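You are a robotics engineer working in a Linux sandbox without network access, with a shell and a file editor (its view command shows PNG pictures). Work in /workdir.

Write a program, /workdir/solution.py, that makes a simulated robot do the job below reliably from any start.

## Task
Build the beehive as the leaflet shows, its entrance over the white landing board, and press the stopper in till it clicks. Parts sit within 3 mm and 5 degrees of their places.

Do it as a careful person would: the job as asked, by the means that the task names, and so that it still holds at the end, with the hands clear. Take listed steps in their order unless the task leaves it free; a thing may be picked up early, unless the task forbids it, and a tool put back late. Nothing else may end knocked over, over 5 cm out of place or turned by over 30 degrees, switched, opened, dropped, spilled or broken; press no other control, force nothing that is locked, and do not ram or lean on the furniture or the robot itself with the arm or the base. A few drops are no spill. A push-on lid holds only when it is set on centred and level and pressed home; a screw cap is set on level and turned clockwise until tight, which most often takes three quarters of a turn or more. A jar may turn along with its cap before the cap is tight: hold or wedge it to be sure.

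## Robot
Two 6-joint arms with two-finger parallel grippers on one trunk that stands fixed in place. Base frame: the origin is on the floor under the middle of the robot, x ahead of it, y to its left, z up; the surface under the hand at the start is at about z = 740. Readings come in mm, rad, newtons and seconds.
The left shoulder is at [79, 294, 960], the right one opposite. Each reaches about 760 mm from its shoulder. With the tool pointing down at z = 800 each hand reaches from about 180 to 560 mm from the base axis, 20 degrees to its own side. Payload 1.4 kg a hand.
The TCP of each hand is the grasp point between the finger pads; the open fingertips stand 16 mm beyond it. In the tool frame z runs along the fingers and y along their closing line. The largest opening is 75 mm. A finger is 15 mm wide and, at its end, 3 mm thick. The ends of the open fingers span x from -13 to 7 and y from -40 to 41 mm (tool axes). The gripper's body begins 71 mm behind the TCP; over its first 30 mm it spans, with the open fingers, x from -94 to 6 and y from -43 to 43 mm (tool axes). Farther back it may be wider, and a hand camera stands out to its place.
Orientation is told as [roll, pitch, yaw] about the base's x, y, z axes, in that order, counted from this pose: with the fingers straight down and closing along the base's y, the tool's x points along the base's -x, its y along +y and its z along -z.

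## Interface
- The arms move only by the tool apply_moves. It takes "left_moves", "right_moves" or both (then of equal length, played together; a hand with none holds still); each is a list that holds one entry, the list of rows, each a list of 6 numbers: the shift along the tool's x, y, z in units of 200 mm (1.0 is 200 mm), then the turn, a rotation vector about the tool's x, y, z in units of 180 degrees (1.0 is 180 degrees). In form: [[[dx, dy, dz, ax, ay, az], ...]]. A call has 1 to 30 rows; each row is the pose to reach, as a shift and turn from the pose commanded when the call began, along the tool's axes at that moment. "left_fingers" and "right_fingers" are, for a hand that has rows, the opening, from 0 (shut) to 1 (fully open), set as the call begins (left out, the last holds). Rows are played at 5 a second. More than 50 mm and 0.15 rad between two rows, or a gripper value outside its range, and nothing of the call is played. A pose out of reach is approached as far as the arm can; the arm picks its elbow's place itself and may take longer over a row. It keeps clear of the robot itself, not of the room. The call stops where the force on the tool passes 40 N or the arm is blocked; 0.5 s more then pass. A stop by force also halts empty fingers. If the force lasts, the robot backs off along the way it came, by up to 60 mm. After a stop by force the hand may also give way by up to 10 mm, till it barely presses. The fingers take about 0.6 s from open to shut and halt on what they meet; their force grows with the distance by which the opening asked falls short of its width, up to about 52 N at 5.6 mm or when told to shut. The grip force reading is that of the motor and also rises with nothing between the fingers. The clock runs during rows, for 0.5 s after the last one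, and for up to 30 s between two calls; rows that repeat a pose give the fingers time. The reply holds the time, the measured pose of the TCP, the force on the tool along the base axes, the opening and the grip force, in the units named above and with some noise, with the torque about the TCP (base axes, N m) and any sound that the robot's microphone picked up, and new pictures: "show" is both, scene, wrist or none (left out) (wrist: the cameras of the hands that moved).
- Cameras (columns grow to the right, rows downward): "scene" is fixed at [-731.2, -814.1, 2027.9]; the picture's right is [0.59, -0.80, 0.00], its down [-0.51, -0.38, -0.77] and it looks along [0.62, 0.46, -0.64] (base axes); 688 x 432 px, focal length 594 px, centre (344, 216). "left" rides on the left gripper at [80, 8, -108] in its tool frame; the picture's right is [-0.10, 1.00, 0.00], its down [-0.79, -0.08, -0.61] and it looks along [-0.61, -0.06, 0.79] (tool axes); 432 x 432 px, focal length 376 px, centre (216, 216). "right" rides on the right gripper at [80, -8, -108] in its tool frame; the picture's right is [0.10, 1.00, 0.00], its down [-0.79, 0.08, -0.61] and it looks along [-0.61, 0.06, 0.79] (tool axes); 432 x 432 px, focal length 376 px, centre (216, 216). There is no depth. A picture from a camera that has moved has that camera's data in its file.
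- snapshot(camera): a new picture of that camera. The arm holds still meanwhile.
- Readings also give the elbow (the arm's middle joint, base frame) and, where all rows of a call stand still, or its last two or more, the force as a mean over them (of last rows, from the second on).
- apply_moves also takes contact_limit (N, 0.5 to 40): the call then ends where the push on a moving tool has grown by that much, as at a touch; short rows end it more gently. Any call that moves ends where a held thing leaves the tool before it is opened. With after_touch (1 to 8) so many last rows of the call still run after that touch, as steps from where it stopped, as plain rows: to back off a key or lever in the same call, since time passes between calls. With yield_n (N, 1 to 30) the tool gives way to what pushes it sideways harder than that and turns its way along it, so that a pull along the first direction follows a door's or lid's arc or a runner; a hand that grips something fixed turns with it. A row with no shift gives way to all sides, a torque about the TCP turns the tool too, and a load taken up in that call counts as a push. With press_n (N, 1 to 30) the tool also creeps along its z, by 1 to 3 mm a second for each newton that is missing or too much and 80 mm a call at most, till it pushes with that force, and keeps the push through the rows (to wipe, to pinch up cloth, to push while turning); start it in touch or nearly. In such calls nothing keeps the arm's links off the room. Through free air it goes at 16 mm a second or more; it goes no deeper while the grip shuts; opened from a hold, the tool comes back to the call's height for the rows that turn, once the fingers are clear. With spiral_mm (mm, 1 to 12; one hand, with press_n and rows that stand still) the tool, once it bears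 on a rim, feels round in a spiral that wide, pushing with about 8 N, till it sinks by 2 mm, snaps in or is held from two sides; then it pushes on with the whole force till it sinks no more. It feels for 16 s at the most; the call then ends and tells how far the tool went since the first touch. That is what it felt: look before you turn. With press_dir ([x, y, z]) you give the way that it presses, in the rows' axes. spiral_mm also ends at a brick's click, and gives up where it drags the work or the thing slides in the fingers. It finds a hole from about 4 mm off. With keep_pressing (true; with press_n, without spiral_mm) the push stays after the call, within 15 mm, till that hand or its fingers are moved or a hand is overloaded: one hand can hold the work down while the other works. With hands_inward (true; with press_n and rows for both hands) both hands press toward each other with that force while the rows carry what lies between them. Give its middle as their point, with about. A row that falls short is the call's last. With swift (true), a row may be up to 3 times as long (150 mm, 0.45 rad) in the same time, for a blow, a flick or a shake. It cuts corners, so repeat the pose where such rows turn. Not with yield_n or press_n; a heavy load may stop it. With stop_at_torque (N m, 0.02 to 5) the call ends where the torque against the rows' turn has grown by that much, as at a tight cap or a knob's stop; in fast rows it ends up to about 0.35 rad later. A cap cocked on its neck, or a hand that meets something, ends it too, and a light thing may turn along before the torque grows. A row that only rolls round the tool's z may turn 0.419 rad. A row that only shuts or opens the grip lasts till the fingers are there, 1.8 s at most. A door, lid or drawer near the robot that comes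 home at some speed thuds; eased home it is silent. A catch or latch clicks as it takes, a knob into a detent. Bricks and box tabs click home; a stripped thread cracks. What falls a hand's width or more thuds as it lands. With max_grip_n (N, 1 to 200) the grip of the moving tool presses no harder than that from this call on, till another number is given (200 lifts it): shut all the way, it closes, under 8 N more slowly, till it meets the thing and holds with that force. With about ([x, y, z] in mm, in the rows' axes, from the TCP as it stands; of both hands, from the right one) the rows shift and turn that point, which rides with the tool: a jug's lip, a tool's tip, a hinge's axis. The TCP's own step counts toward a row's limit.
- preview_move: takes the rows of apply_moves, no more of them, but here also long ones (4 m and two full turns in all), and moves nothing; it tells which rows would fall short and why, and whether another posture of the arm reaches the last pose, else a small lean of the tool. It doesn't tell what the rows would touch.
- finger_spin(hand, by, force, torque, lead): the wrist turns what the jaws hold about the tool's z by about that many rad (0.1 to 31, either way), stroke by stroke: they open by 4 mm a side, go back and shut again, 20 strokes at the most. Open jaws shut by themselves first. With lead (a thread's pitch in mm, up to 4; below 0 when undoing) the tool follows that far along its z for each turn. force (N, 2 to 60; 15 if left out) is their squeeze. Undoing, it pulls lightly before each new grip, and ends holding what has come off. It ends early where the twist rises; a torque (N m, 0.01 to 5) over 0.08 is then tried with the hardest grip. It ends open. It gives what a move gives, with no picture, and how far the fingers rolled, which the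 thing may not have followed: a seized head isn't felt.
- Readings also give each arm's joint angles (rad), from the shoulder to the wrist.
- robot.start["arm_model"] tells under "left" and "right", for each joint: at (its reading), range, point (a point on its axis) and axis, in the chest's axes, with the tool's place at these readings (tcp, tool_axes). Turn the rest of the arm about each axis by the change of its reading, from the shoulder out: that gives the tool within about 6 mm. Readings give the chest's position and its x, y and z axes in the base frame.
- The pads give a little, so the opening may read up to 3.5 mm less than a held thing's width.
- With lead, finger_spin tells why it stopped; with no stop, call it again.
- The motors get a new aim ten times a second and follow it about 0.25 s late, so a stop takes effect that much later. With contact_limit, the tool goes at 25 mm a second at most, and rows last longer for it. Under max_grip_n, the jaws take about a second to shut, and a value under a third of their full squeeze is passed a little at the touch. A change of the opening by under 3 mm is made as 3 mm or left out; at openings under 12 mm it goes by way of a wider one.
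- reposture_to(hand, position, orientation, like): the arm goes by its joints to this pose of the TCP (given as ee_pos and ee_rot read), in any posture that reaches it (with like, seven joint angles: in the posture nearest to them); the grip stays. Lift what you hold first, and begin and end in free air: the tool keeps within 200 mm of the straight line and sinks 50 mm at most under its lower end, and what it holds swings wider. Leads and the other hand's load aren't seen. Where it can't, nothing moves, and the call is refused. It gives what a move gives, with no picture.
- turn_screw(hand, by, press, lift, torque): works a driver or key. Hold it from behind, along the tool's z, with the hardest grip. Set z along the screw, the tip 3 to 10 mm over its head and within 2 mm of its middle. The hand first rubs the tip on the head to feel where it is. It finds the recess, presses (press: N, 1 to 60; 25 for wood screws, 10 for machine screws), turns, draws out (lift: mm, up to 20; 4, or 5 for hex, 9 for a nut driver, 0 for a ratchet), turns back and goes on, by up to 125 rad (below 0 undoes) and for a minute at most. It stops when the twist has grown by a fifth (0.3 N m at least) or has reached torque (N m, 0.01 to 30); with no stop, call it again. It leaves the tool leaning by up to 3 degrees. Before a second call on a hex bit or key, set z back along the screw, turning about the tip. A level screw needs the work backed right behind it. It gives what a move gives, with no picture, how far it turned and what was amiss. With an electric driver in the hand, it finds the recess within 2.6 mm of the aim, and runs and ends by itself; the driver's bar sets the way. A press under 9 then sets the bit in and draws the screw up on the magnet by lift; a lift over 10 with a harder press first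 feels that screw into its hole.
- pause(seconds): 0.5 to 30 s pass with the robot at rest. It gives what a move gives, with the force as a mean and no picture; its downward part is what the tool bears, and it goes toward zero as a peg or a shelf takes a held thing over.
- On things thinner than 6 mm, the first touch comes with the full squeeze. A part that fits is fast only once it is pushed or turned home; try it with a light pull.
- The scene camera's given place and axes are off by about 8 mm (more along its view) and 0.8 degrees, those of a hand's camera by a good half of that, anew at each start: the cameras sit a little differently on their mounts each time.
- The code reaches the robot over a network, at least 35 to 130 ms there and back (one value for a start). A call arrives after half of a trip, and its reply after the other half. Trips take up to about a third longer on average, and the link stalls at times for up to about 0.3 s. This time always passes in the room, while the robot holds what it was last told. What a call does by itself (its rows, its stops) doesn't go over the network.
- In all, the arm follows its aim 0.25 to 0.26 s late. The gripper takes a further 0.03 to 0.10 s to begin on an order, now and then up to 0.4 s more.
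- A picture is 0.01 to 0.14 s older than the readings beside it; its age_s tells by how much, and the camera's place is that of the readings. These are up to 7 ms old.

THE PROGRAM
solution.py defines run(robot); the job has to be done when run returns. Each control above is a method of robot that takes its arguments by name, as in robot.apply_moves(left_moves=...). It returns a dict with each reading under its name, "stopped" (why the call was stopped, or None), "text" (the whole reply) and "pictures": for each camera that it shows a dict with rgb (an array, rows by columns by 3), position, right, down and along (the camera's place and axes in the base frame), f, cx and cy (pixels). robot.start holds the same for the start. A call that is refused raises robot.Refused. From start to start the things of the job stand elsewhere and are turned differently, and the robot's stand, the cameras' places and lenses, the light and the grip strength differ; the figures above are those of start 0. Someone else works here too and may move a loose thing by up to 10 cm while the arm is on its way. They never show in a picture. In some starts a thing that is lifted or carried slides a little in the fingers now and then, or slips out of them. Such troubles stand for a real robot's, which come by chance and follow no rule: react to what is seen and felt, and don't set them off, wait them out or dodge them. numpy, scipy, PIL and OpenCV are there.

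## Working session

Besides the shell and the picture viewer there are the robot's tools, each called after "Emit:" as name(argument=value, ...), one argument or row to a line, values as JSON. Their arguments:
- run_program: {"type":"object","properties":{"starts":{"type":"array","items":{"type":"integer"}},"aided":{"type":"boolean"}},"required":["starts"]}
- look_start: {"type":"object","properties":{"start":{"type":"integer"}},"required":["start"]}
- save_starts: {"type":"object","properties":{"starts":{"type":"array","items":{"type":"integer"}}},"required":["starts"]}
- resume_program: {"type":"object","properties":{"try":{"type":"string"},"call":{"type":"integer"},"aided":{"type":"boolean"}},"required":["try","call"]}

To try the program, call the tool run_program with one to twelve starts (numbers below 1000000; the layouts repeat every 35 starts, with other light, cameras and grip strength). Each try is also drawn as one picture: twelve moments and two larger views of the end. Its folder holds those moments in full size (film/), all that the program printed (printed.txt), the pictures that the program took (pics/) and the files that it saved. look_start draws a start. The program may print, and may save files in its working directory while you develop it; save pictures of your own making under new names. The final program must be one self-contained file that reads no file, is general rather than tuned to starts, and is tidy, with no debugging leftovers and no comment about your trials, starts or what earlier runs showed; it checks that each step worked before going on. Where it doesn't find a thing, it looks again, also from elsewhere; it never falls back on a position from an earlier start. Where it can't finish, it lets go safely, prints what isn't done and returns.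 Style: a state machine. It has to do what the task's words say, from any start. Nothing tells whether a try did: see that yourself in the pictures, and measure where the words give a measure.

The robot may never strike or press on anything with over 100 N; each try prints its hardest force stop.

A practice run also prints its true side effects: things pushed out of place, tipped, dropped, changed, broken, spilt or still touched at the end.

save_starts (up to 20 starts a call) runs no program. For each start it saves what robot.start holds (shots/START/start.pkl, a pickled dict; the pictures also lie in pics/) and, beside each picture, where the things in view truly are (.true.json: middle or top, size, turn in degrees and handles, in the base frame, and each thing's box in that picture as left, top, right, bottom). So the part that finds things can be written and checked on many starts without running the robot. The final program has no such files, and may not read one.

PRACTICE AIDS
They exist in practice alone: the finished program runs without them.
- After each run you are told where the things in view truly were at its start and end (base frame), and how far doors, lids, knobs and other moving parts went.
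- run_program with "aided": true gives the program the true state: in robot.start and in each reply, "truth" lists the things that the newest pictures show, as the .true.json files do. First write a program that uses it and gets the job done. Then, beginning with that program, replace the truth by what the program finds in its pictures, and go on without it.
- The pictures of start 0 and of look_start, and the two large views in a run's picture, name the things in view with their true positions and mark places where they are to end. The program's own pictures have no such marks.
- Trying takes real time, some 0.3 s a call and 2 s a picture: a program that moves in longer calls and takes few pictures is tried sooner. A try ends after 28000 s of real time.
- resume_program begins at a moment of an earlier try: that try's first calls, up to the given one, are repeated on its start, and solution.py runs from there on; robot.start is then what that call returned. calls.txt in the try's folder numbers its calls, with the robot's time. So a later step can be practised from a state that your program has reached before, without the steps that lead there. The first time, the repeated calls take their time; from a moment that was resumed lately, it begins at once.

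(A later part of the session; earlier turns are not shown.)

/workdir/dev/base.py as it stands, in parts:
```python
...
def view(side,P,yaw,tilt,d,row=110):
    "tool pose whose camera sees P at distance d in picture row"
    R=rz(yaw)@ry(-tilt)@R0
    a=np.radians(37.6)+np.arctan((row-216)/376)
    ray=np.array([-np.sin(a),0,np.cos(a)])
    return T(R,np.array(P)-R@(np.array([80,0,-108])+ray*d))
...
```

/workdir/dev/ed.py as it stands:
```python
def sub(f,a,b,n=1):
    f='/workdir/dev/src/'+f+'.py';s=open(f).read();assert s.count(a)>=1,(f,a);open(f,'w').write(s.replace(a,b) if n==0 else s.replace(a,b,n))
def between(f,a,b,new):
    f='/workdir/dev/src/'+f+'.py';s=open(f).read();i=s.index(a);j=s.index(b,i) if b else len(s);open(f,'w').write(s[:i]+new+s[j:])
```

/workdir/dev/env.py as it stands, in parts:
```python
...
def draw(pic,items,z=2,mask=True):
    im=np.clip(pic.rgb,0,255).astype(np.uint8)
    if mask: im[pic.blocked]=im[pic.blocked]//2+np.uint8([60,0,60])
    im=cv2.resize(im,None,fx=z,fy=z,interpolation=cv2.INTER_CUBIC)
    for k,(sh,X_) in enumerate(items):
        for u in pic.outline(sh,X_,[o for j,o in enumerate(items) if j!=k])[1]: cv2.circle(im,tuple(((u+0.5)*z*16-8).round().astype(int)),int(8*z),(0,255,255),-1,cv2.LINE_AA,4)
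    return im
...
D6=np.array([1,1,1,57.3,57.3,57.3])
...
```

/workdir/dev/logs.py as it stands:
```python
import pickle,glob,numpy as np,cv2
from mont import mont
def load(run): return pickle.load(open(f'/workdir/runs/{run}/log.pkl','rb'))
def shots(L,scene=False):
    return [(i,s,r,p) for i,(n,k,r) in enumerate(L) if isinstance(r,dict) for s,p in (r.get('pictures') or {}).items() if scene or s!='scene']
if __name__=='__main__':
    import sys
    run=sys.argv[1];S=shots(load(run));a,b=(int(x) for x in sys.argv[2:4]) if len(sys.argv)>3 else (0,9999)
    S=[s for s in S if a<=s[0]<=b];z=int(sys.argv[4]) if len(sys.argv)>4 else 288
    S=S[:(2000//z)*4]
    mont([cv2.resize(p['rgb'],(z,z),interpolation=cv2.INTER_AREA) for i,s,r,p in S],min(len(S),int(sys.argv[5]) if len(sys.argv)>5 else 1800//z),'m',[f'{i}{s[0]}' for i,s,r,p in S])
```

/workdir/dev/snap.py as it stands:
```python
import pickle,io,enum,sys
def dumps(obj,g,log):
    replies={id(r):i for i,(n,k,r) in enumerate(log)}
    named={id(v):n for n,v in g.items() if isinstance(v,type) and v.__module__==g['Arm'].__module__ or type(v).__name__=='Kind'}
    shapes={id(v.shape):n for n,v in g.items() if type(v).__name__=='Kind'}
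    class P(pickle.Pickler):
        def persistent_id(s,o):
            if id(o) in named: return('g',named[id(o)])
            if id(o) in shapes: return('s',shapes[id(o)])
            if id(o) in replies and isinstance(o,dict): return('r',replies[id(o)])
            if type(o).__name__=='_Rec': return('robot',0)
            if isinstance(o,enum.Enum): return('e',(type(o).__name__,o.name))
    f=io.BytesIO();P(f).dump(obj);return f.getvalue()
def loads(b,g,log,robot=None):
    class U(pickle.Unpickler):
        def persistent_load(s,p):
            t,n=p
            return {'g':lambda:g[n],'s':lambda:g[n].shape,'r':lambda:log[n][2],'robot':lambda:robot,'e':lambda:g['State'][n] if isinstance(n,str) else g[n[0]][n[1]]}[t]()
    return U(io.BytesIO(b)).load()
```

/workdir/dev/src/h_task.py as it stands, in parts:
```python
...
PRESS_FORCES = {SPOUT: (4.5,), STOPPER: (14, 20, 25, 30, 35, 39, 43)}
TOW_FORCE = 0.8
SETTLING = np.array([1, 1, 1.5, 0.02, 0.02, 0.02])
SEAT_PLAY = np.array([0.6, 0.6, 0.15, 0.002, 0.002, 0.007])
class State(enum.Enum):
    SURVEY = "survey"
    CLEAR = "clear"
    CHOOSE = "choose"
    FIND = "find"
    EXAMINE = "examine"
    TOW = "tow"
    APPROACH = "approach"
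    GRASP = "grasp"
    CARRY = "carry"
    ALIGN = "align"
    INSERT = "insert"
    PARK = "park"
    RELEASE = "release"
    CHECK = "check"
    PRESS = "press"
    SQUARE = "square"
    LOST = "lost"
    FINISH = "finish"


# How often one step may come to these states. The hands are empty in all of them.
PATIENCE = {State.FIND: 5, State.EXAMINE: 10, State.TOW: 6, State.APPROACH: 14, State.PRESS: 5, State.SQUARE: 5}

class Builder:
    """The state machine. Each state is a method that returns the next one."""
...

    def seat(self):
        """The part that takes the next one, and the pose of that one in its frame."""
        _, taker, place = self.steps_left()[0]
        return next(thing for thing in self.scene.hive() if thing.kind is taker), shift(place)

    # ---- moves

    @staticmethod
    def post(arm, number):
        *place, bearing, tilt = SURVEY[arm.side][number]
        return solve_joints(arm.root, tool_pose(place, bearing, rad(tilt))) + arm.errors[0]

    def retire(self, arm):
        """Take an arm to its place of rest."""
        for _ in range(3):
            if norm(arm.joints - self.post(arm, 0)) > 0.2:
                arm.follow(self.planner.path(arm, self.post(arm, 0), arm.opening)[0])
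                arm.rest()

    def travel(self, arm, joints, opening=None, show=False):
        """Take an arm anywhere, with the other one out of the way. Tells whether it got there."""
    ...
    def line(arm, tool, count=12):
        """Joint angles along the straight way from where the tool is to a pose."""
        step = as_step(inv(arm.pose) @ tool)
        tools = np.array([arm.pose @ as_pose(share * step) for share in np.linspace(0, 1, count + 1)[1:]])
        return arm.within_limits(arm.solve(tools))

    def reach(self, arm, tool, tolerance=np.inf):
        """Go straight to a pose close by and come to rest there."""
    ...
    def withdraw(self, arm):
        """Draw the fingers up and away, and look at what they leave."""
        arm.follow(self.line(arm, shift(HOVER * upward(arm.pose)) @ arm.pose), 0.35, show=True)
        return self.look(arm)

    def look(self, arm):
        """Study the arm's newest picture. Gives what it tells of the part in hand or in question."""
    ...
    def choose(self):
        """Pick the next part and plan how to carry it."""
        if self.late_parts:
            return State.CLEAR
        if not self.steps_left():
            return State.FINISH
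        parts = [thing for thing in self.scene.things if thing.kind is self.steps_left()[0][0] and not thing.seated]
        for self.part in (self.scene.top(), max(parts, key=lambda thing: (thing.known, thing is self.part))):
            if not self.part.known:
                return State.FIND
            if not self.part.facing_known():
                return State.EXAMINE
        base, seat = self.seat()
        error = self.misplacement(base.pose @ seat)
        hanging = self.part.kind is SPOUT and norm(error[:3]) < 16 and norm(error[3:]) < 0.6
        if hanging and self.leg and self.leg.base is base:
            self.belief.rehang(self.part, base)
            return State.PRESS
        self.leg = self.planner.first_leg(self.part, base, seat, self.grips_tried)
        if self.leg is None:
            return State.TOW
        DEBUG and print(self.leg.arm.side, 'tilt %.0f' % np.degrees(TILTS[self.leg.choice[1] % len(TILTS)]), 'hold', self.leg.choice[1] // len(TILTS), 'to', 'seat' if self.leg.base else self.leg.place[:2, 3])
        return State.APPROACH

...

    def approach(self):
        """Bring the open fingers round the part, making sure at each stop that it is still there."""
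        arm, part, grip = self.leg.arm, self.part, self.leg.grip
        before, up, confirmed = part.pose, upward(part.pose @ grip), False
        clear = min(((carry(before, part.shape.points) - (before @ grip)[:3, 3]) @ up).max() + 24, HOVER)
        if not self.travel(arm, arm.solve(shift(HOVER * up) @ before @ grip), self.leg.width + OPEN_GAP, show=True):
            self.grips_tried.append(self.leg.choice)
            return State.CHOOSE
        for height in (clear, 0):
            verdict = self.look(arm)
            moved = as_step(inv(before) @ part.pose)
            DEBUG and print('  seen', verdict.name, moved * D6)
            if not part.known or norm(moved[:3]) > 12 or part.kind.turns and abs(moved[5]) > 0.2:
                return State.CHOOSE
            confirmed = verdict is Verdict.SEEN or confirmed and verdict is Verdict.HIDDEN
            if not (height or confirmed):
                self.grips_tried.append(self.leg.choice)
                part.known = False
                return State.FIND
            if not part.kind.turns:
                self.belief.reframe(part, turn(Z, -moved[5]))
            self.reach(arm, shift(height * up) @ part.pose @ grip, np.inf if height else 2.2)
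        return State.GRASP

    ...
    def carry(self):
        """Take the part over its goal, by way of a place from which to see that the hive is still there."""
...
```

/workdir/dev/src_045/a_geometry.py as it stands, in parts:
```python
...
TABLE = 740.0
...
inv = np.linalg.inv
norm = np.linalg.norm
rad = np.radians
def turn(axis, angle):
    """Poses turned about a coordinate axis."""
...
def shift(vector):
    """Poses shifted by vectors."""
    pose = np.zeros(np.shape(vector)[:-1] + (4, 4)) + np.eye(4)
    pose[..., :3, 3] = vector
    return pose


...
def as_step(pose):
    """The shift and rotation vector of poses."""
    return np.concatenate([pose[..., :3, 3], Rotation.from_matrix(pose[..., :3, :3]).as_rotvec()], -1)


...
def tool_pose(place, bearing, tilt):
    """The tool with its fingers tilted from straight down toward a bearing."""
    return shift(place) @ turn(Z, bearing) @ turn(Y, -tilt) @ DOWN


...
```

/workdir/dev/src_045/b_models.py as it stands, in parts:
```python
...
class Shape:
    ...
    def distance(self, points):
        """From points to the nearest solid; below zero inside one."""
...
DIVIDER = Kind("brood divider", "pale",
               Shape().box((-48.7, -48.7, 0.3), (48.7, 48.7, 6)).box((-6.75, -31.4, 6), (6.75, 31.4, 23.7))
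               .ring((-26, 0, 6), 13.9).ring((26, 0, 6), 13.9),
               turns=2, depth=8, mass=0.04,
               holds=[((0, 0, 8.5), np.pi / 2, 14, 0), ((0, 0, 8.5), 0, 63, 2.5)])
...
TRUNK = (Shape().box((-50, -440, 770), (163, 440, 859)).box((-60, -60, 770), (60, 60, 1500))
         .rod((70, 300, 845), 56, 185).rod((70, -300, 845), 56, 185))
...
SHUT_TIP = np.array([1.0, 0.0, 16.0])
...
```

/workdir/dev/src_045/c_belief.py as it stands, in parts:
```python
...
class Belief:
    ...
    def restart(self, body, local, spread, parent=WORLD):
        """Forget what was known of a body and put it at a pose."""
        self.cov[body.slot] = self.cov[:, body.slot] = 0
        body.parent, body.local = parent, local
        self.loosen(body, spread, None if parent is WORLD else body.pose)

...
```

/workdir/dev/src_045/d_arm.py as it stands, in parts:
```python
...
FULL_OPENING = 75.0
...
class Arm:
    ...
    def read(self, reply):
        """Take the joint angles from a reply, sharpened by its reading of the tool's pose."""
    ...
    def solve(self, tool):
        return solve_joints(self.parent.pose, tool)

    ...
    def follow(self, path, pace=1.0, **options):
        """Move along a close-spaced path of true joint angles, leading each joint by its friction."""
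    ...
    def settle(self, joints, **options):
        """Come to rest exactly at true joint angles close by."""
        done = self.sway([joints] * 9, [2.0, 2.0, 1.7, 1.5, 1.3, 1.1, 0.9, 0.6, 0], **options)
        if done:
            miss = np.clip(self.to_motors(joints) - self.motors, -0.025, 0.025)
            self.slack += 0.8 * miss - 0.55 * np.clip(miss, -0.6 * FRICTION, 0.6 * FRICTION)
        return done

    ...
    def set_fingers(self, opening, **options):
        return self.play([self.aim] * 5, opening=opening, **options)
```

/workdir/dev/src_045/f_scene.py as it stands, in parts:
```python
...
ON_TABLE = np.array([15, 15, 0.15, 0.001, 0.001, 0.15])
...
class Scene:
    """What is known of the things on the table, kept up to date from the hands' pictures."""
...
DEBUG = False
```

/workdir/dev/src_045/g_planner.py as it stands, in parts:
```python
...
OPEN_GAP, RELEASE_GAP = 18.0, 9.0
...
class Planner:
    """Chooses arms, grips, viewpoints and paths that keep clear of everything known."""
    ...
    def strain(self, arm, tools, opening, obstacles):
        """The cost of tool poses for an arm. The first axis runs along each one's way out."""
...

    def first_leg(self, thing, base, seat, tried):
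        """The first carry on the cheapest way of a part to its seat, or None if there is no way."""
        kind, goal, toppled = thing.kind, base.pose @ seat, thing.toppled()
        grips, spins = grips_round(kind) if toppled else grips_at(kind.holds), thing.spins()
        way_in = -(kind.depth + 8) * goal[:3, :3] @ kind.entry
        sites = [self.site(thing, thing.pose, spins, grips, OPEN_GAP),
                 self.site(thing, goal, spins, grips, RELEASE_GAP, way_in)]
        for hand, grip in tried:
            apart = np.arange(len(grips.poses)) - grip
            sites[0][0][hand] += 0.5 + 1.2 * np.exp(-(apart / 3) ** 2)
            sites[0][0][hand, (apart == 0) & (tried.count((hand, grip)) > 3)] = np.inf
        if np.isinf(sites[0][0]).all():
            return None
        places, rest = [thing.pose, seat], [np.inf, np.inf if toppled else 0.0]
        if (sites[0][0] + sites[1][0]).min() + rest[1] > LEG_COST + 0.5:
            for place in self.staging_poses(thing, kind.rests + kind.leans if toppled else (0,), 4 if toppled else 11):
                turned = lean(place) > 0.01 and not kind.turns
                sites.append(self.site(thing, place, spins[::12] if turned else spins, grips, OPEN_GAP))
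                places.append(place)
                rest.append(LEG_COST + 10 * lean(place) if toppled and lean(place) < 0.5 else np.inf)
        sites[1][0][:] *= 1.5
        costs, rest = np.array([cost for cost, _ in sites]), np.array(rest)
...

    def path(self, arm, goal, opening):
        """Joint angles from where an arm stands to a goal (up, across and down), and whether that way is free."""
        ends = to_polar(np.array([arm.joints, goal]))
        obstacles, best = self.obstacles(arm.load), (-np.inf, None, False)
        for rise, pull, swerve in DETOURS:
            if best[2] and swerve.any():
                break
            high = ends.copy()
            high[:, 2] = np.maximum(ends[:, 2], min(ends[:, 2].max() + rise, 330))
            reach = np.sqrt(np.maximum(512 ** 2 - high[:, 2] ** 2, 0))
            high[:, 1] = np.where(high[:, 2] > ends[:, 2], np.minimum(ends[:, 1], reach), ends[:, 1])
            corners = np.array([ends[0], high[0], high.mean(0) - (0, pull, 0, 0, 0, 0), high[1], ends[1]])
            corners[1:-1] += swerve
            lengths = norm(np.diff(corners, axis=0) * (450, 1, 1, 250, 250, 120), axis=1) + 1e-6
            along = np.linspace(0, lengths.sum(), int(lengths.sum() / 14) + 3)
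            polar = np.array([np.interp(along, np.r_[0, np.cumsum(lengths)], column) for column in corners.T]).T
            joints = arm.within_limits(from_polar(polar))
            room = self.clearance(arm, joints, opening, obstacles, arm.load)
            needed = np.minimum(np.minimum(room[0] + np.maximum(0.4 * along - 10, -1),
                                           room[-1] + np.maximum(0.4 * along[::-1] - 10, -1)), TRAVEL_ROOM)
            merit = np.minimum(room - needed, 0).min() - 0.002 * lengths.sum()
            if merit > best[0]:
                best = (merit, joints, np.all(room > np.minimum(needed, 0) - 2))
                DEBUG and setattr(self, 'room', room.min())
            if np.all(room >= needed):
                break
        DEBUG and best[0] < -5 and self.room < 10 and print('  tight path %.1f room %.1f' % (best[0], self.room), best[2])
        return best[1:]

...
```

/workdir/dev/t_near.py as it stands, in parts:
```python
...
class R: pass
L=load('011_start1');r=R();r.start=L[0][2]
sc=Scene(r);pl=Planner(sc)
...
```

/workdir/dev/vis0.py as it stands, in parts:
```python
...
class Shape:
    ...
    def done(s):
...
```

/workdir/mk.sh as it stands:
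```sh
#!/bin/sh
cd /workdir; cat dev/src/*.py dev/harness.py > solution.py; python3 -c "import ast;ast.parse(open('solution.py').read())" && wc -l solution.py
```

```bash
cd /workdir/dev; python3 - <<'EOF'
from ed import *
sub('g_planner','''        if np.isinf(sites[0][0]).all():
            return None
''','''        if sites[0][0].min() >= (5 if self.tucked_away(thing) else np.inf):
            return None
''')
sub('g_planner','''    def first_leg(self, thing, base, seat, tried):''','''    @staticmethod
    def tucked_away(thing):
        """Whether a thing is a light one that lies close by the robot's base plate."""
        return thing.kind.mass < 0.1 and TRUNK.distance(thing.shape.middle(thing.pose)[None])[0] < 55

    def first_leg(self, thing, base, seat, tried):''')
sub('g_planner','''    def path(self, arm, goal, opening):''','''    def pincher(self, thing):
        """An arm, its opening, and its poses before, at and after pinching a part out from the base plate."""
        points, obstacles = carry(thing.pose, thing.shape.points), self.obstacles(thing)
        middle, opening = (points.min(0) + points.max(0)) / 2, min(np.ptp(points[:, Y]) + OPEN_GAP, FULL_OPENING)
        pulls = [length * turn(Z, aside)[:3, X] for length in (70, 45) for aside in rad([0, -30, 30])]
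        rooms = [min(shape.distance(carry(inv(pose), np.vstack([points + pull / 2, points + pull]))).min()
                     for shape, pose in obstacles[1:]) for pull in pulls]
        pull = pulls[np.minimum(rooms, 15).argmax()]
        trials = np.array(list(itertools.product(range(-9, 7, 3), (5, 8, 11), rad([-8, -16, -22, -28]))))
        tips = np.c_[middle[X] + trials[:, 0], np.full(len(trials), middle[Y]), TABLE + trials[:, 1]]
        tools = tool_pose(tips, 0, trials[:, 2]) @ shift(-SHUT_TIP)
        ways = np.array([tools, tools @ shift([0, 0, -20]), tools @ shift([0, 0, -45])])
        costs = np.array([self.strain(arm, ways, opening, self.obstacles()) for arm in self.scene.arms])
        costs += np.exp(trials[:, 0] / 4 + 1) + trials[:, 1] / 5 + trials[:, 2] ** 2
        hand, best = np.unravel_index(costs.argmin(), costs.shape)
        DEBUG and print('  pincher', hand, 'cost %.1f' % costs.min(), trials[best] * (1, 1, 57.3), pull, opening)
        tools = np.array([ways[-1, best], tools[best], shift(pull + (0, 0, 2)) @ tools[best]])
        return self.scene.arms[hand] if np.isfinite(costs.min()) else None, opening, tools

    def path(self, arm, goal, opening):''')
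sub('h_task','''    TOW = "tow"
''','''    TOW = "tow"
    DRAW = "draw"
''')
sub('h_task','''PATIENCE = {State.FIND: 5, State.EXAMINE: 10, State.TOW: 6, State.APPROACH: 14, State.PRESS: 5, State.SQUARE: 5}''',
'''PATIENCE = {State.FIND: 5, State.EXAMINE: 10, State.TOW: 6, State.DRAW: 6, State.APPROACH: 14,
            State.PRESS: 5, State.SQUARE: 5}''')
sub('h_task','''            return State.TOW
''','''            return State.DRAW if self.planner.tucked_away(self.part) else State.TOW
''')
sub('h_task','''    def approach(self):''','''    def draw(self):
        """Pinch a part at the robot's base plate gently, however it is turned, and slide it into the open."""
        part, before = self.part, self.part.pose
        arm, opening, tools = self.planner.pincher(part)
        if arm is None or not self.travel(arm, arm.solve(tools[0]), opening, show=True):
            part.known = False
            return State.FIND
        self.look(arm)
        moved = part.shape.middle(part.pose) - part.shape.middle(before)
        DEBUG and print('  seen', self.view.verdicts[part].name, moved)
        if not part.known or norm(moved) > 12:
            return State.CHOOSE
        _, first, last = shift(moved) @ tools
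        self.reach(arm, first, 2.2)
        arm.set_fingers(0, max_grip_n=GENTLE_GRIP)
        DEBUG and print('  pinched', arm.opening, as_step(inv(first) @ arm.pose) * D6)
        arm.follow(self.line(arm, last), 0.2)
        pulled = (last - first)[:3, 3] * (1, 1, 0) * (arm.opening > 5)
        arm.set_fingers(opening, max_grip_n=FULL_GRIP)
        self.belief.restart(part, shift(pulled) @ part.pose, ON_TABLE)
        part.known, part.fallen = False, part.kind.core is not None
        self.withdraw(arm)
        return State.CHOOSE

    def approach(self):''')
sub('h_task','''TOW_FORCE = 0.8
''','''TOW_FORCE, GENTLE_GRIP, FULL_GRIP = 0.8, 10, 200
''')
EOF
cat > t_near2.py <<'EOF'
from env import *
import env,time,io,contextlib
env.DEBUG=1
class R: pass
L=load('011_start1');r=R();r.start=L[0][2]
sc=Scene(r);pl=Planner(sc)
sc.floor.known=True;sc.floor.local=shift([450,140,740])
name=sys.argv[1]
th=next(t for t in sc.things if name in t.kind.name);th.known=True
for y in (-300,-100):
    print('y',y)
    for x in range(160,211,5):
        row=[]
        for yaw in range(0,360//max(th.kind.turns,1) if th.kind.turns else 1,45):
            th.local=shift([x,y,740])@turn(Z,rad(yaw))
            f=io.StringIO()
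            with contextlib.redirect_stdout(f): a,o,t=pl.pincher(th)
            w=f.getvalue().replace('[',' ').replace(']',' ').split()
            row.append('%s %3.0f %2.0f %3.0f/%-4s'%('LR'[int(w[1])],*map(float,w[4:7]),w[3]) if a else '        -        ')
        print('  x',x,' '.join(row))
EOF
python3 t_near2.py spout; python3 t_near2.py cup; python3 t_near2.py divider
```

```text
y -300
  x 160         -                 -                 -                 -                 -                 -                 -                 -        
  x 165 R   6  5 -28/21.8 R   3  5 -28/15.5 R   6  5 -28/15.8 R   6  5 -28/15.5 R   6  5 -28/21.8         -         R   6  5 -28/22.7         -        
  x 170 R   3  5 -28/9.2  R   0  5 -28/6.1  R   3  5 -28/9.1  R   0  5 -28/6.2  R   3  5 -28/9.2  R   6  5 -28/15.6 R   3  5 -28/14.6 R   6  5 -28/15.6
  x 175 R   0  5 -28/6.0  R  -3  5 -28/4.6  R  -3  5 -28/4.7  R  -3  5 -28/4.6  R   0  5 -28/6.0  R   0  5 -28/6.3  R   0  5 -28/6.0  R   0  5 -28/6.3 
  x 180 R  -6  5 -28/3.9  R  -3  5 -28/3.1  R  -9  5 -28/3.9  R  -3  5 -28/3.1  R  -6  5 -28/3.9  R  -3  5 -28/4.6  R  -6  5 -28/4.0  R  -3  5 -28/4.6 
  x 185 R  -6  5 -28/2.4  R  -9  5 -28/2.1  R  -6  5 -28/2.4  R  -9  5 -28/2.1  R  -6  5 -28/2.4  R  -3  5 -28/3.1  R  -3  5 -28/3.1  R  -3  5 -28/3.1 
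  x 190 R  -9  5 -28/2.1  R  -9  5 -28/2.1  R  -9  5 -28/2.1  R  -9  5 -28/2.1  R  -9  5 -28/2.1  R  -6  5 -28/2.4  R  -9  5 -28/2.1  R  -6  5 -28/2.4 
  x 195 R  -9  5 -28/2.1  R  -9  5 -28/2.1  R  -9  5 -28/2.1  R  -9  5 -28/2.1  R  -9  5 -28/2.1  R  -9  5 -28/2.1  R  -9  5 -28/2.1  R  -9  5 -28/2.1 
  x 200 R  -9  5 -22/1.9  R  -9  5 -22/1.9  R  -9  5 -22/1.9  R  -9  5 -22/1.9  R  -9  5 -22/1.9  R  -9  5 -28/2.1  R  -9  5 -22/1.9  R  -9  5 -28/2.1 
  x 205 R  -9  5 -22/1.9  R  -9  5 -22/1.9  R  -9  5 -22/1.9  R  -9  5 -22/1.9  R  -9  5 -22/1.9  R  -9  5 -22/1.9  R  -9  5 -22/1.9  R  -9  5 -22/1.9 
  x 210 R  -9  5 -16/1.7  R  -9  5 -16/1.7  R  -9  5 -16/1.7  R  -9  5 -16/1.7  R  -9  5 -16/1.7  R  -9  5 -22/1.9  R  -9  5 -16/1.7  R  -9  5 -22/1.9 
y -100
  x 160         -         R   6  5 -28/23.2         -         R   6  5 -28/23.2         -                 -                 -                 -        
  x 165 R   6  5 -28/21.4 R   3  5 -28/15.0 R   6  5 -28/15.7 R   3  5 -28/15.0 R   6  5 -28/21.3         -         R   6  5 -28/22.3         -        
  x 170 R   3  5 -28/9.1  R   0  5 -28/6.1  R   3  5 -22/9.1  R   0  5 -28/6.1  R   3  5 -28/9.1  R   6  5 -28/15.6 R   3  5 -28/9.3  R   6  5 -28/15.5
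  x 175 R  -3  5 -28/4.8  R  -6  5 -28/4.2  R  -3  5 -28/4.7  R  -6  5 -28/4.2  R  -3  5 -28/4.8  R   0  5 -28/6.2  R   0  5 -28/6.1  R   0  5 -28/6.2 
  x 180 R  -6  5 -22/4.0  R  -3  5 -28/3.1  R  -6  5 -22/3.7  R  -3  5 -28/3.2  R  -6  5 -22/4.0  R  -3  5 -22/4.6  R  -6  5 -28/4.0  R  -3  5 -22/4.6 
  x 185 R  -6  5 -28/2.5  R  -9  5 -28/2.2  R  -6  5 -28/2.5  R  -9  5 -28/2.2  R  -6  5 -28/2.5  R  -3  5 -28/3.2  R  -3  5 -28/3.2  R  -3  5 -28/3.1 
  x 190 R  -9  5 -28/2.2  R  -9  5 -28/2.2  R  -9  5 -28/2.2  R  -9  5 -28/2.2  R  -9  5 -28/2.2  R  -6  5 -28/2.5  R  -9  5 -28/2.2  R  -6  5 -28/2.5 
  x 195 R  -9  5 -28/2.2  R  -9  5 -28/2.1  R  -9  5 -28/2.2  R  -9  5 -28/2.2  R  -9  5 -28/2.2  R  -9  5 -28/2.2  R  -9  5 -28/2.2  R  -9  5 -28/2.2 
  x 200 R  -9  5 -22/1.9  R  -9  5 -22/1.9  R  -9  5 -22/1.9  R  -9  5 -22/1.9  R  -9  5 -22/1.9  R  -9  5 -28/2.2  R  -9  5 -22/1.9  R  -9  5 -28/2.1 
  x 205 R  -9  5 -22/1.9  R  -9  5 -22/1.9  R  -9  5 -22/1.9  R  -9  5 -22/1.9  R  -9  5 -22/1.9  R  -9  5 -22/1.9  R  -9  5 -22/1.9  R  -9  5 -22/1.9 
  x 210 R  -9  5 -16/1.7  R  -9  5 -16/1.7  R  -9  5 -16/1.7  R  -9  5 -16/1.7  R  -9  5 -16/1.7  R  -9  5 -22/1.9  R  -9  5 -16/1.7  R  -9  5 -22/1.9 
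y -300
  x 160         -        
  x 165 R   6  5 -28/21.8
  x 170 R   3  5 -28/9.2 
  x 175 R   0  5 -28/6.0 
  x 180 R  -6  5 -28/3.9 
  x 185 R  -6  5 -28/2.4 
  x 190 R  -9  5 -28/2.1 
  x 195 R  -9  5 -28/2.1 
  x 200 R  -9  5 -22/1.9 
  x 205 R  -9  5 -22/1.9 
  x 210 R  -9  5 -16/1.7 
y -100
  x 160         -        
  x 165 R   6  5 -28/21.3
  x 170 R   3  5 -28/9.1 
  x 175 R  -3  5 -28/4.8 
  x 180 R  -6  5 -22/4.0 
  x 185 R  -6  5 -28/2.5 
  x 190 R  -9  5 -28/2.2 
  x 195 R  -9  5 -28/2.2 
  x 200 R  -9  5 -22/1.9 
  x 205 R  -9  5 -22/1.9 
  x 210 R  -9  5 -16/1.7 
y -300
  x 160         -                 -                 -                 -        
  x 165 R   6  8 -28/23.6 R   6  8 -28/23.6 R   6  8 -28/23.6 R   6  8 -28/23.6
  x 170 R   6 11 -28/16.8 R   6 11 -28/16.8 R   6 11 -28/16.8 R   6 11 -28/16.8
  x 175 R   3 11 -28/10.3 R   3 11 -28/10.3 R   3 11 -28/10.3 R   3 11 -28/10.3
  x 180 R   0 11 -28/5.7  R   0 11 -28/5.7  R   0 11 -28/5.7  R   0 11 -28/5.7 
  x 185 R  -6 11 -28/3.6  R  -6 11 -28/3.6  R  -6 11 -28/3.6  R  -6 11 -28/3.6 
  x 190 R  -9 11 -28/3.3  R  -9 11 -28/3.3  R  -9 11 -28/3.3  R  -9 11 -28/3.3 
  x 195 R  -9 11 -28/3.3  R  -9 11 -28/3.3  R  -9 11 -28/3.3  R  -9 11 -28/3.3 
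  x 200 R  -9 11 -22/3.1  R  -9 11 -22/3.1  R  -9 11 -22/3.1  R  -9 11 -22/3.1 
  x 205 R  -9 11 -22/3.1  R  -9 11 -22/3.1  R  -9 11 -22/3.1  R  -9 11 -22/3.1 
  x 210 R  -9 11 -16/2.9  R  -9 11 -16/2.9  R  -9 11 -16/2.9  R  -9 11 -16/2.9 
y -100
  x 160         -                 -                 -                 -        
  x 165 R   6  8 -28/23.4 R   6  8 -28/23.4 R   6  8 -28/23.4 R   6  8 -28/23.4
  x 170 R   0  8 -28/14.4 R   0  8 -28/14.4 R   0  8 -28/14.4 R   0  8 -28/14.4
  x 175 R   0 11 -28/7.5  R   0 11 -28/7.5  R   0 11 -28/7.5  R   0 11 -28/7.5 
  x 180 R  -3 11 -22/5.7  R  -3 11 -22/5.7  R  -3 11 -22/5.7  R  -3 11 -22/5.7 
  x 185 R  -6 11 -28/3.7  R  -6 11 -28/3.7  R  -6 11 -28/3.7  R  -6 11 -28/3.7 
  x 190 R  -9 11 -28/3.4  R  -9 11 -28/3.4  R  -9 11 -28/3.4  R  -9 11 -28/3.4 
  x 195 R  -9 11 -28/3.4  R  -9 11 -28/3.4  R  -9 11 -28/3.4  R  -9 11 -28/3.4 
  x 200 R  -9 11 -22/3.1  R  -9 11 -22/3.1  R  -9 11 -22/3.1  R  -9 11 -22/3.1 
  x 205 R  -9 11 -22/3.1  R  -9 11 -22/3.1  R  -9 11 -22/3.1  R  -9 11 -22/3.1 
  x 210 R  -9 11 -16/2.9  R  -9 11 -16/2.9  R  -9 11 -16/2.9  R  -9 11 -16/2.9 
```

```bash
cd /workdir; echo -n > dev/stop.txt; echo "short" > dev/inject.txt; ./mk.sh
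```

```text
2454 solution.py
```

Emit:
run_program(
  starts=[123],
  aided=true,
)

```text
start 123: the program ran to its end; ended at 183 s after 75 calls; force stops 0; side effects: none; picture: runs/046_start123/film.png
truly, at the start (base frame, mm): hive floor middle [436.0, 138.0, 759.0], turned -91.0 degrees; yellow nest box middle [255.0, 324.0, 770.0], turned -76.0 degrees; entrance spout middle [332.0, -63.0, 753.0], turned 71.0 degrees; brood divider middle [219.0, 42.0, 752.0], turned -163.0 degrees; green brood box middle [432.0, 339.0, 770.0], turned -85.0 degrees; blue honey box middle [433.0, 548.0, 763.0], turned 72.0 degrees; feeder cup middle [319.0, -356.0, 753.0], turned 88.0 degrees; feeder cup middle [285.0, -198.0, 753.0], turned 146.0 degrees; red hive roof middle [578.0, -230.0, 758.0], turned 176.0 degrees; vent stopper middle [482.0, -99.0, 753.0], turned -143.0 degrees; stopper holder middle [370.0, -295.0, 748.0], turned -90.0 degrees; leaflet middle [683.0, 114.0, 873.0], turned -87.0 degrees
truly, at the end (base frame, mm): hive floor middle [436.0, 138.0, 759.0], turned -91.0 degrees; yellow nest box middle [451.0, 137.0, 798.0], turned -91.0 degrees; entrance spout middle [380.0, 138.0, 791.0], turned -91.0 degrees; brood divider middle [219.0, 42.0, 752.0], turned -163.0 degrees; green brood box middle [432.0, 339.0, 770.0], turned -85.0 degrees; blue honey box middle [433.0, 548.0, 763.0], turned 72.0 degrees; feeder cup middle [319.0, -356.0, 753.0], turned 88.0 degrees; feeder cup middle [285.0, -198.0, 753.0], turned 146.0 degrees; red hive roof middle [578.0, -230.0, 758.0], turned 176.0 degrees; stopper holder middle [370.0, -295.0, 748.0], turned -90.0 degrees; leaflet middle [683.0, 114.0, 873.0], turned -87.0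 degrees
<run_path>.SystemExit_
real 267 cpu 31 sim 183.5 calls 76 pics 45
```

```bash
cd /workdir; sed -n '/yellow nest box is/,$p' runs/046_start123/out.txt | cut -c1-200 | head -80
```

```text
89 s: the yellow nest box is in its place.
CHOOSE #36 t=89 
  plan cost 7.4 right tilt 0 hold 1 to [ 255. -101.]
APPROACH #36 t=89 entrance spout
  seen SEEN [-0.4  0.1  0.  -0.   0.  -0.1]
  seen SEEN [-0.4  0.   0.  -0.   0.  -0.1]
GRASP #44 t=112 
  off grip SEEN [-1.6 -0.   1.2 -0.1 -0.1  0.2]
  in hand SEEN 25.5 [ 0.1 -0.1  0.2  0.1  0.  -0.1]
CARRY #46 t=116 
ALIGN #47 t=121 
  align  S None [ 1.5  0.4  5.7  0.2 -0.3  0. ] +- [2.3 2.5 0.8] 
INSERT #49 t=125 
RELEASE #50 t=128 
CHOOSE #53 t=132 
  plan cost 4.3 left tilt 22 hold 2 to seat
APPROACH #53 t=132 entrance spout
  seen SEEN [-0.1 -0.4 -0.1 -0.  -0.   0.4]
  seen SEEN [-0.1 -0.3 -0.1 -0.  -0.   0.5]
GRASP #60 t=148 
  off grip SEEN [ 0.9  0.4  0.7 -0.2  0.2 -0.1]
  in hand SEEN 25.2 [-0.3  0.1 -0.2 -0.1  0.8 -0. ]
CARRY #62 t=151 
  carried True [0. 0. 0.] SEEN ['S', 'S'] [-0.2 -0.3 -0.   0.  -0.1  0. ]
  allows margin 0.78 room 4.5
ALIGN #63 t=156 
  align  S S [ -3.2 -21.1  -0.6   0.2   0.2   0.6] +- [0.3 0.7 0.4] | true [ -3.4 -21.1  -0.7] yaw 1 tilt 1
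  align  S S [  2.5 -22.4   0.4   0.1  -0.2  -0.2] +- [0.2 0.7 0.4] | true [  2.6 -22.    1.3] yaw 0 tilt 0
  align  S S [  0.2 -22.9  -0.5  -0.2   0.1  -0.3] +- [0.2 0.6 0.4] | true [ -0.4 -23.    0.3] yaw 0 tilt 0
  allows margin 0.78 room 4.0
INSERT #67 t=165 
  mouth [ -0.1 -16.   -0.1  -0.4   0.2  -0.1] | true [  0.5 -17.    0.3] yaw 0 tilt 0
ALIGN #68 t=168 
  align  S S [  0.1 -22.6  -0.    0.2   0.2   0.2] +- [0.2 0.6 0.4] | true [ -0.4 -23.    0.3] yaw 0 tilt 0
  allows margin 0.78 room 3.9
INSERT #70 t=172 
  mouth [ -0.2 -11.1   1.1   0.9   0.    0.3] | true [  0.4 -12.    0.3] yaw 0 tilt 1
  home [ 0.3  0.4 -0.4 -0.3 -0.   0.1] | true [ 0.2 -0.   0.3] yaw 0 tilt 0
RELEASE #72 t=179 
CHECK #75 t=184 
  check ['S'] [ 0.1 -0.1 -1.5  3.2  0.3  0.1] | true [ 0.2 -0.  -1.7] yaw 0 tilt 3
184 s: the entrance spout is in its place.
Traceback (most recent call last):
  File "solution.py", line 2386, in run
    else: Builder(REC).run()
          ~~~~~~~~~~~~~~~~^^
  File "solution.py", line 1814, in run
    state = getattr(self, state.value)()
  File "solution.py", line 2441, in _check2
    if 'short' in want and self.part.kind is SPOUT and self.part.seated: raise SystemExit_()
                                                                         ^^^^^^^^^^^^^^^^^^^
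<run_path>.SystemExit_
real 267 cpu 31 sim 183.5 calls 76 pics 45
```

```bash
cd /workdir; cat >> dev/harness.py <<'EOF'
_choose = Builder.choose
def _choose2(self):
    want = open('/workdir/dev/inject.txt').read().split(); done = self.__dict__.setdefault('injected', set())
    if 'plate' in want and 'plate' not in done:
        done.add('plate'); rng = np.random.default_rng(int(abs(REC.start['left_ee_pos'][0] * 10 + REC.start['right_ee_pos'][1] * 1000)))
        for part in self.scene.small[3:]:
            mid = part.shape.middle(part.pose)
            if not part.known or mid[X] > 345 or abs(mid[Y]) > 420: continue
            self.part = part; target = rng.uniform(172, 192); pts = carry(part.pose, part.shape.points)
            arm, opening, tools = self.planner.pincher(part)
            if arm is None or not self.travel(arm, arm.solve(tools[0]), opening, show=True): continue
            self.look(arm); mid = part.shape.middle(part.pose)
            first = tool_pose([mid[X] + 1, mid[Y], TABLE + (11 if part.kind is DIVIDER else 6)], 0, rad(-26)) @ shift(-SHUT_TIP)
            self.reach(arm, first, 2.2); arm.set_fingers(0, max_grip_n=10)
            last = shift([target - mid[X], 0, 1]) @ first
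            arm.follow(self.line(arm, last), 0.2); arm.settle(arm.solve(last)); arm.set_fingers(opening, max_grip_n=200)
            arm.follow(self.line(arm, last @ shift([0, 0, -50])), 0.3, show=True)
            print('INJECT plate', part.kind.name, mid, '->', round(target), [(t['centre'], t['yaw'], t['tilt']) for t in REC.fresh.get(part.kind.name, [])])
    return _choose(self)
Builder.choose = _choose2
EOF
echo plate > dev/inject.txt; ./mk.sh
```

```text
2474 solution.py
```

Emit:
run_program(
  starts=[11,16,33,0],
  aided=true,
)

```text
start 11: the program ran to its end; ended at 651 s after 276 calls; force stops 0; side effects: none; picture: runs/047_start11/film.png
truly, at the start (base frame, mm): hive floor middle [367.0, 124.0, 759.0], turned -84.0 degrees; yellow nest box middle [232.0, 322.0, 770.0], turned 94.0 degrees; entrance spout middle [223.0, -250.0, 753.0], turned 23.0 degrees; brood divider middle [222.0, -80.0, 752.0], turned 87.0 degrees; green brood box middle [452.0, 347.0, 770.0], turned -84.0 degrees; blue honey box middle [265.0, 581.0, 763.0], turned -134.0 degrees; feeder cup middle [557.0, -281.0, 753.0], turned 65.0 degrees; feeder cup middle [300.0, -403.0, 753.0], turned 104.0 degrees; red hive roof middle [452.0, -126.0, 758.0], turned -101.0 degrees; vent stopper middle [635.0, -284.0, 753.0], turned 174.0 degrees; stopper holder middle [370.0, -295.0, 748.0], turned -90.0 degrees; leaflet middle [684.0, 162.0, 873.0], turned -90.0 degrees
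truly, at the end (base frame, mm): hive floor middle [367.0, 124.0, 759.0], turned -84.0 degrees; yellow nest box middle [382.0, 126.0, 798.0], turned -84.0 degrees; entrance spout middle [312.0, 117.0, 791.0], turned -83.0 degrees; green brood box middle [382.0, 125.0, 848.0], turned -83.0 degrees; blue honey box middle [382.0, 125.0, 891.0], turned 97.0 degrees; red hive roof middle [382.0, 124.0, 922.0], turned -83.0 degrees; vent stopper middle [382.0, 124.0, 924.0], turned -136.0 degrees; stopper holder middle [370.0, -295.0, 748.0], turned -90.0 degrees
FINISH #274 t=647 
real 852 cpu 62 sim 650.8 calls 277 pics 135

start 16: the program ran to its end; ended at 245 s after 98 calls; force stops 2, the hardest at 47 N; side effects: none; picture: runs/047_start16/film.png
truly, at the start (base frame, mm): hive floor middle [340.0, 120.0, 759.0], turned -90.0 degrees; yellow nest box middle [242.0, 315.0, 770.0], turned -73.0 degrees; entrance spout middle [293.0, -2.0, 753.0], turned -168.0 degrees; brood divider middle [243.0, -217.0, 752.0], turned -23.0 degrees; green brood box middle [487.0, 345.0, 770.0], turned 15.0 degrees; blue honey box middle [390.0, 578.0, 763.0], turned -24.0 degrees; feeder cup middle [203.0, -88.0, 753.0], turned 12.0 degrees; feeder cup middle [487.0, -237.0, 753.0], turned -138.0 degrees; red hive roof middle [491.0, -73.0, 758.0], turned -94.0 degrees; vent stopper middle [662.0, -171.0, 753.0], turned -3.0 degrees; stopper holder middle [370.0, -295.0, 748.0], turned -90.0 degrees; leaflet middle [698.0, 108.0, 873.0], turned -88.0 degrees
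truly, at the end (base frame, mm): hive floor middle [340.0, 120.0, 759.0], turned -90.0 degrees; yellow nest box middle [355.0, 120.0, 798.0], turned -90.0 degrees; entrance spout middle [199.0, -4.0, 753.0], turned 179.0 degrees; brood divider middle [148.0, -218.0, 752.0], turned -88.0 degrees; green brood box middle [487.0, 345.0, 770.0], turned 15.0 degrees; blue honey box middle [390.0, 578.0, 763.0], turned -24.0 degrees; feeder cup middle [176.0, -88.0, 753.0], turned 13.0 degrees; feeder cup middle [487.0, -237.0, 753.0], turned -138.0 degrees; red hive roof middle [491.0, -73.0, 758.0], turned -94.0 degrees; vent stopper middle [662.0, -171.0, 753.0], turned -3.0 degrees; stopper holder middle [370.0, -295.0, 748.0], turned -90.0 degrees
Not done: the vent stopper is not in its place.
real 294 cpu 42 sim 245.4 calls 99 pics 55

start 33: the program ran to its end; ended at 570 s after 239 calls; force stops 1, the hardest at 40 N; side effects: none; picture: runs/047_start33/film.png
truly, at the start (base frame, mm): hive floor middle [367.0, 71.0, 759.0], turned -93.0 degrees; yellow nest box middle [244.0, 272.0, 770.0], turned -102.0 degrees; entrance spout middle [333.0, -487.0, 753.0], turned -145.0 degrees; brood divider middle [242.0, -95.0, 752.0], turned 173.0 degrees; green brood box middle [463.0, 265.0, 770.0], turned -85.0 degrees; blue honey box middle [408.0, 500.0, 763.0], turned 13.0 degrees; feeder cup middle [472.0, -285.0, 753.0], turned 67.0 degrees; feeder cup middle [194.0, -185.0, 753.0], turned -87.0 degrees; red hive roof middle [450.0, -147.0, 758.0], turned -12.0 degrees; vent stopper middle [282.0, -266.0, 753.0], turned -51.0 degrees; stopper holder middle [370.0, -345.0, 748.0], turned -90.0 degrees
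truly, at the end (base frame, mm): hive floor middle [367.0, 71.0, 759.0], turned -93.0 degrees; yellow nest box middle [383.0, 70.0, 798.0], turned -93.0 degrees; entrance spout middle [311.0, 74.0, 791.0], turned -93.0 degrees; green brood box middle [383.0, 70.0, 848.0], turned -93.0 degrees; blue honey box middle [382.0, 70.0, 891.0], turned -93.0 degrees; red hive roof middle [382.0, 69.0, 922.0], turned -93.0 degrees; vent stopper middle [382.0, 69.0, 924.0], turned -83.0 degrees; stopper holder middle [370.0, -345.0, 748.0], turned -90.0 degrees
FINISH #237 t=566 
real 741 cpu 49 sim 570.3 calls 240 pics 118

start 0: the program ran to its end; ended at 279 s after 110 calls; force stops 0; side effects: none; picture: runs/047_start0/film.png
truly, at the start (base frame, mm): hive floor middle [407.0, 179.0, 759.0], turned 98.0 degrees; yellow nest box middle [249.0, 419.0, 770.0], turned -168.0 degrees; entrance spout middle [561.0, -180.0, 753.0], turned -84.0 degrees; brood divider middle [212.0, -82.0, 752.0], turned -152.0 degrees; green brood box middle [468.0, 378.0, 770.0], turned -88.0 degrees; blue honey box middle [492.0, 576.0, 763.0], turned 4.0 degrees; feeder cup middle [523.0, -245.0, 753.0], turned 116.0 degrees; feeder cup middle [372.0, -317.0, 753.0], turned 19.0 degrees; red hive roof middle [406.0, -101.0, 758.0], turned -79.0 degrees; vent stopper middle [251.0, -259.0, 753.0], turned 88.0 degrees; stopper holder middle [370.0, -245.0, 748.0], turned -90.0 degrees; leaflet middle [669.0, 108.0, 873.0], turned -93.0 degrees; mill post middle [355.0, -815.0, 781.0], turned -90.0 degrees; mill post middle [435.0, -815.0, 781.0], turned -90.0 degrees
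truly, at the end (base frame, mm): hive floor middle [407.0, 179.0, 759.0], turned 98.0 degrees; yellow nest box middle [392.0, 176.0, 798.0], turned 98.0 degrees; brood divider middle [166.0, -81.0, 752.0], turned -89.0 degrees; green brood box middle [468.0, 378.0, 770.0], turned -88.0 degrees; blue honey box middle [492.0, 576.0, 763.0], turned 4.0 degrees; feeder cup middle [372.0, -317.0, 753.0], turned 19.0 degrees; red hive roof middle [406.0, -101.0, 758.0], turned -79.0 degrees; stopper holder middle [370.0, -245.0, 748.0], turned -90.0 degrees; mill post middle [355.0, -815.0, 781.0], turned -90.0 degrees
Not done: the vent stopper is not in its place.
real 331 cpu 38 sim 279.4 calls 111 pics 57
```

```bash
cd /workdir; for s in 11 16 33 0; do echo "=== $s"; grep -n -A4 -E "^INJECT|^DRAW" runs/047_start$s/out.txt | grep -E "INJECT|DRAW|pincher|pinched|seen|NOTE|ELSE|FIND" | cut -c1-220 | head -50; grep NOTE runs/047_start$s/out.txt | cut -c1-200; done
```

```text
=== 11
5:INJECT plate brood divider [221.4 -82.2 752.1] -> 188 [([188.0, -79.0, 752.0], 90.0, 0)]
6-  pincher 1 cost 1.7 [ -9.   5. -16.] [70.  0.  0.] 60.01136362382354
7-   ELSEWHERE call 30 entrance spout [207.0, -233.0, 753.0] -46.0 0 was [[223.0, -250.0, 753.0]]
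8-   ELSEWHERE call 31 entrance spout [198.0, -228.0, 753.0] -66.0 0 was [[207.0, -233.0, 753.0]]
9-   ELSEWHERE call 33 entrance spout [194.0, -199.0, 753.0] -69.0 0 was [[198.0, -228.0, 753.0]]
10:INJECT plate entrance spout [ 223.3 -251.9  752.9] -> 191 [([194.0, -199.0, 753.0], -69.0, 0)]
11-  pincher 1 cost 1.4 [-9.  5. -8.] [70.  0.  0.] 45.999996530977626
12-   ELSEWHERE call 39 feeder cup [172.0, -401.0, 754.0] 105.0 0 was [[300.0, -402.0, 754.0]]
13:INJECT plate feeder cup [ 301.2 -405.6  753.5] -> 175 [([557.0, -281.0, 753.0], 65.0, 0), ([173.0, -403.0, 753.0], 104.0, 0)]
58:DRAW #71 t=182 
59-  pincher 1 cost 2.1 [ -9.   5. -28.] [70.  0.  0.] 49.01235764835937
60-  seen SEEN [ 0.  -0.1 -0. ]
61-  pinched 30.3 [ 0.   0.4 -0.   0.   0.1 -0.1]
62-   ELSEWHERE call 76 entrance spout [209.0, -199.0, 753.0] -90.0 1 was [[195.0, -198.0, 753.0]]
213:DRAW #201 t=482 
214-  pincher 1 cost 6.2 [  0.   5. -28.] [70.  0.  0.] 45.90322832400062
215-  seen SEEN [0.1 0.1 0. ]
216-  pinched 26.7 [ 0.2  0.1 -0.5 -0.2  0.1  0.2]
   NOTE call 76 stopped in row 3 (right hand): the held thing left the tool; 
   NOTE call 271 heard: snap
=== 16
7:INJECT plate brood divider [ 245.2 -217.7  752.1] -> 180 [([148.0, -218.0, 752.0], -88.0, 0)]
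8-  pincher 0 cost 2.3 [-9.  8. -8.] [70.  0.  0.] 58.646081472225944
9-   ELSEWHERE call 34 entrance spout [289.0, -4.0, 753.0] 180.0 0 was [[293.0, -2.0, 753.0]]
10-   ELSEWHERE call 35 entrance spout [200.0, -4.0, 753.0] 179.0 0 was [[289.0, -4.0, 753.0]]
11:INJECT plate entrance spout [296.6  -1.4 752.9] -> 189 [([199.0, -4.0, 753.0], 179.0, 0)]
12-  pincher 1 cost 1.9 [ -9.   5. -22.] [70.  0.  0.] 45.98074437302925
13-   ELSEWHERE call 45 feeder cup [174.0, -91.0, 754.0] 12.0 0 was [[203.0, -89.0, 754.0]]
14:INJECT plate feeder cup [206.  -88.  753.5] -> 178 [([176.0, -88.0, 753.0], 13.0, 0), ([487.0, -237.0, 753.0], -138.0, 0)]
68:DRAW #91 t=228 
69-  pincher 0 cost inf [-9.  5. -8.] [70.  0.  0.] 55.70716396254598
70-FIND #91 t=228 
72:DRAW #92 t=231 
73-  pincher 0 cost inf [-9.  5. -8.] [70.  0.  0.] 55.70992710017872
74-FIND #92 t=231 
76:DRAW #93 t=234 
77-  pincher 0 cost inf [-9.  5. -8.] [70.  0.  0.] 55.75351972849502
78-FIND #93 t=234 
80:DRAW #94 t=236 
81-  pincher 0 cost inf [-9.  5. -8.] [70.  0.  0.] 55.689900193272514
82-FIND #94 t=236 
84:DRAW #95 t=238 
85-  pincher 0 cost inf [-9.  5. -8.] [70.  0.  0.] 55.74551372318777
86-FIND #95 t=238 
88:DRAW #96 t=240 
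89-  pincher 0 cost inf [-9.  5. -8.] [70.  0.  0.] 55.74214784901005
90-FIND #96 t=240 
   NOTE call 59 stopped in row 2 (left hand): the force on the tool passed its limit at 47 N (the readings are from after the stop); 
   NOTE call 69 stopped in row 3 (left hand): the force on the tool passed its limit at 43 N (the readings are from after the stop); 
=== 33
9:INJECT plate brood divider [ 272.2 -131.4  752.1] -> 172 [([295.0, -151.0, 752.0], 172.0, 0)]
10-  pincher 1 cost 2.1 [ -9.   5. -28.] [ 60.6 -35.    0. ] 45.999746319833065
11-   ELSEWHERE call 33 brood divider [280.0, -151.0, 752.0] 172.0 0 was [[295.0, -151.0, 752.0]]
12-   ELSEWHERE call 33 feeder cup [172.0, -186.0, 754.0] -87.0 0 was [[193.0, -186.0, 753.0]]
13:INJECT plate feeder cup [ 196.1 -184.6  753.5] -> 174 [([472.0, -285.0, 753.0], 67.0, 0), ([172.0, -185.0, 753.0], -87.0, 0)]
14-  pincher 1 cost 1.4 [-9.  5. -8.] [70.  0.  0.] 43.76382752336585
15-   ELSEWHERE call 41 vent stopper [175.0, -267.0, 753.0] -52.0 1 was [[282.0, -266.0, 753.0]]
16:INJECT plate vent stopper [ 283.8 -265.4  753. ] -> 177 [([177.0, -265.0, 753.0], -52.0, 0)]
170:DRAW #158 t=381 
171-  pincher 1 cost 13.6 [  0.   5. -28.] [70.  0.  0.] 45.94741524821072
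173-  seen SEEN [-0.2 -0.3  0. ]
174-  pinched 27.3 [ 0.1 -0.7  1.1  0.2  0.2 -0. ]
220:DRAW #203 t=492 
221-  pincher 1 cost 6.0 [  0.   5. -28.] [70.  0.  0.] 43.76925192034747
222-  seen SEEN [ 0.1  0.3 -0. ]
223-  pinched 25.0 [-0.4 -0.1 -0.1 -0.   0.1 -0.1]
224-   ELSEWHERE call 208 vent stopper [249.0, -264.0, 757.0] -53.0 1 was [[177.0, -265.0, 754.0]]
   NOTE call 24 stopped in row 4 (left hand): the force on the tool passed its limit at 40 N (the readings are from after the stop); 
   NOTE call 234 heard: snap
=== 0
6:INJECT plate brood divider [211.6 -80.2 752.1] -> 192 [([166.0, -81.0, 752.0], -89.0, 0)]
7-  pincher 1 cost 1.4 [-9.  5. -8.] [ 60.6 -35.    0. ] 43.77050546494371
8-   ELSEWHERE call 27 vent stopper [317.0, -238.0, 753.0] 88.0 2 was [[251.0, -259.0, 753.0]]
9-   ELSEWHERE call 28 vent stopper [323.0, -237.0, 753.0] 88.0 0 was [[317.0, -238.0, 753.0]]
10-   ELSEWHERE call 30 vent stopper [323.0, -242.0, 753.0] 87.0 0 was [[323.0, -237.0, 753.0]]
12:INJECT plate vent stopper [ 306.1 -241.3  753. ] -> 191 [([208.0, -242.0, 753.0], 87.0, 0)]
87:DRAW #103 t=263 
88-  pincher 0 cost inf [-9.  5. -8.] [70.  0.  0.] 75.0
89-FIND #103 t=263 
91:DRAW #104 t=266 
92-  pincher 0 cost inf [-9.  5. -8.] [70.  0.  0.] 75.0
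93-FIND #104 t=266 
95:DRAW #105 t=268 
96-  pincher 0 cost inf [-9.  5. -8.] [70.  0.  0.] 75.0
97-FIND #105 t=268 
99:DRAW #106 t=270 
100-  pincher 0 cost inf [-9.  5. -8.] [70.  0.  0.] 75.0
101-FIND #106 t=270 
103:DRAW #107 t=272 
104-  pincher 0 cost inf [-9.  5. -8.] [70.  0.  0.] 75.0
105-FIND #107 t=272 
```

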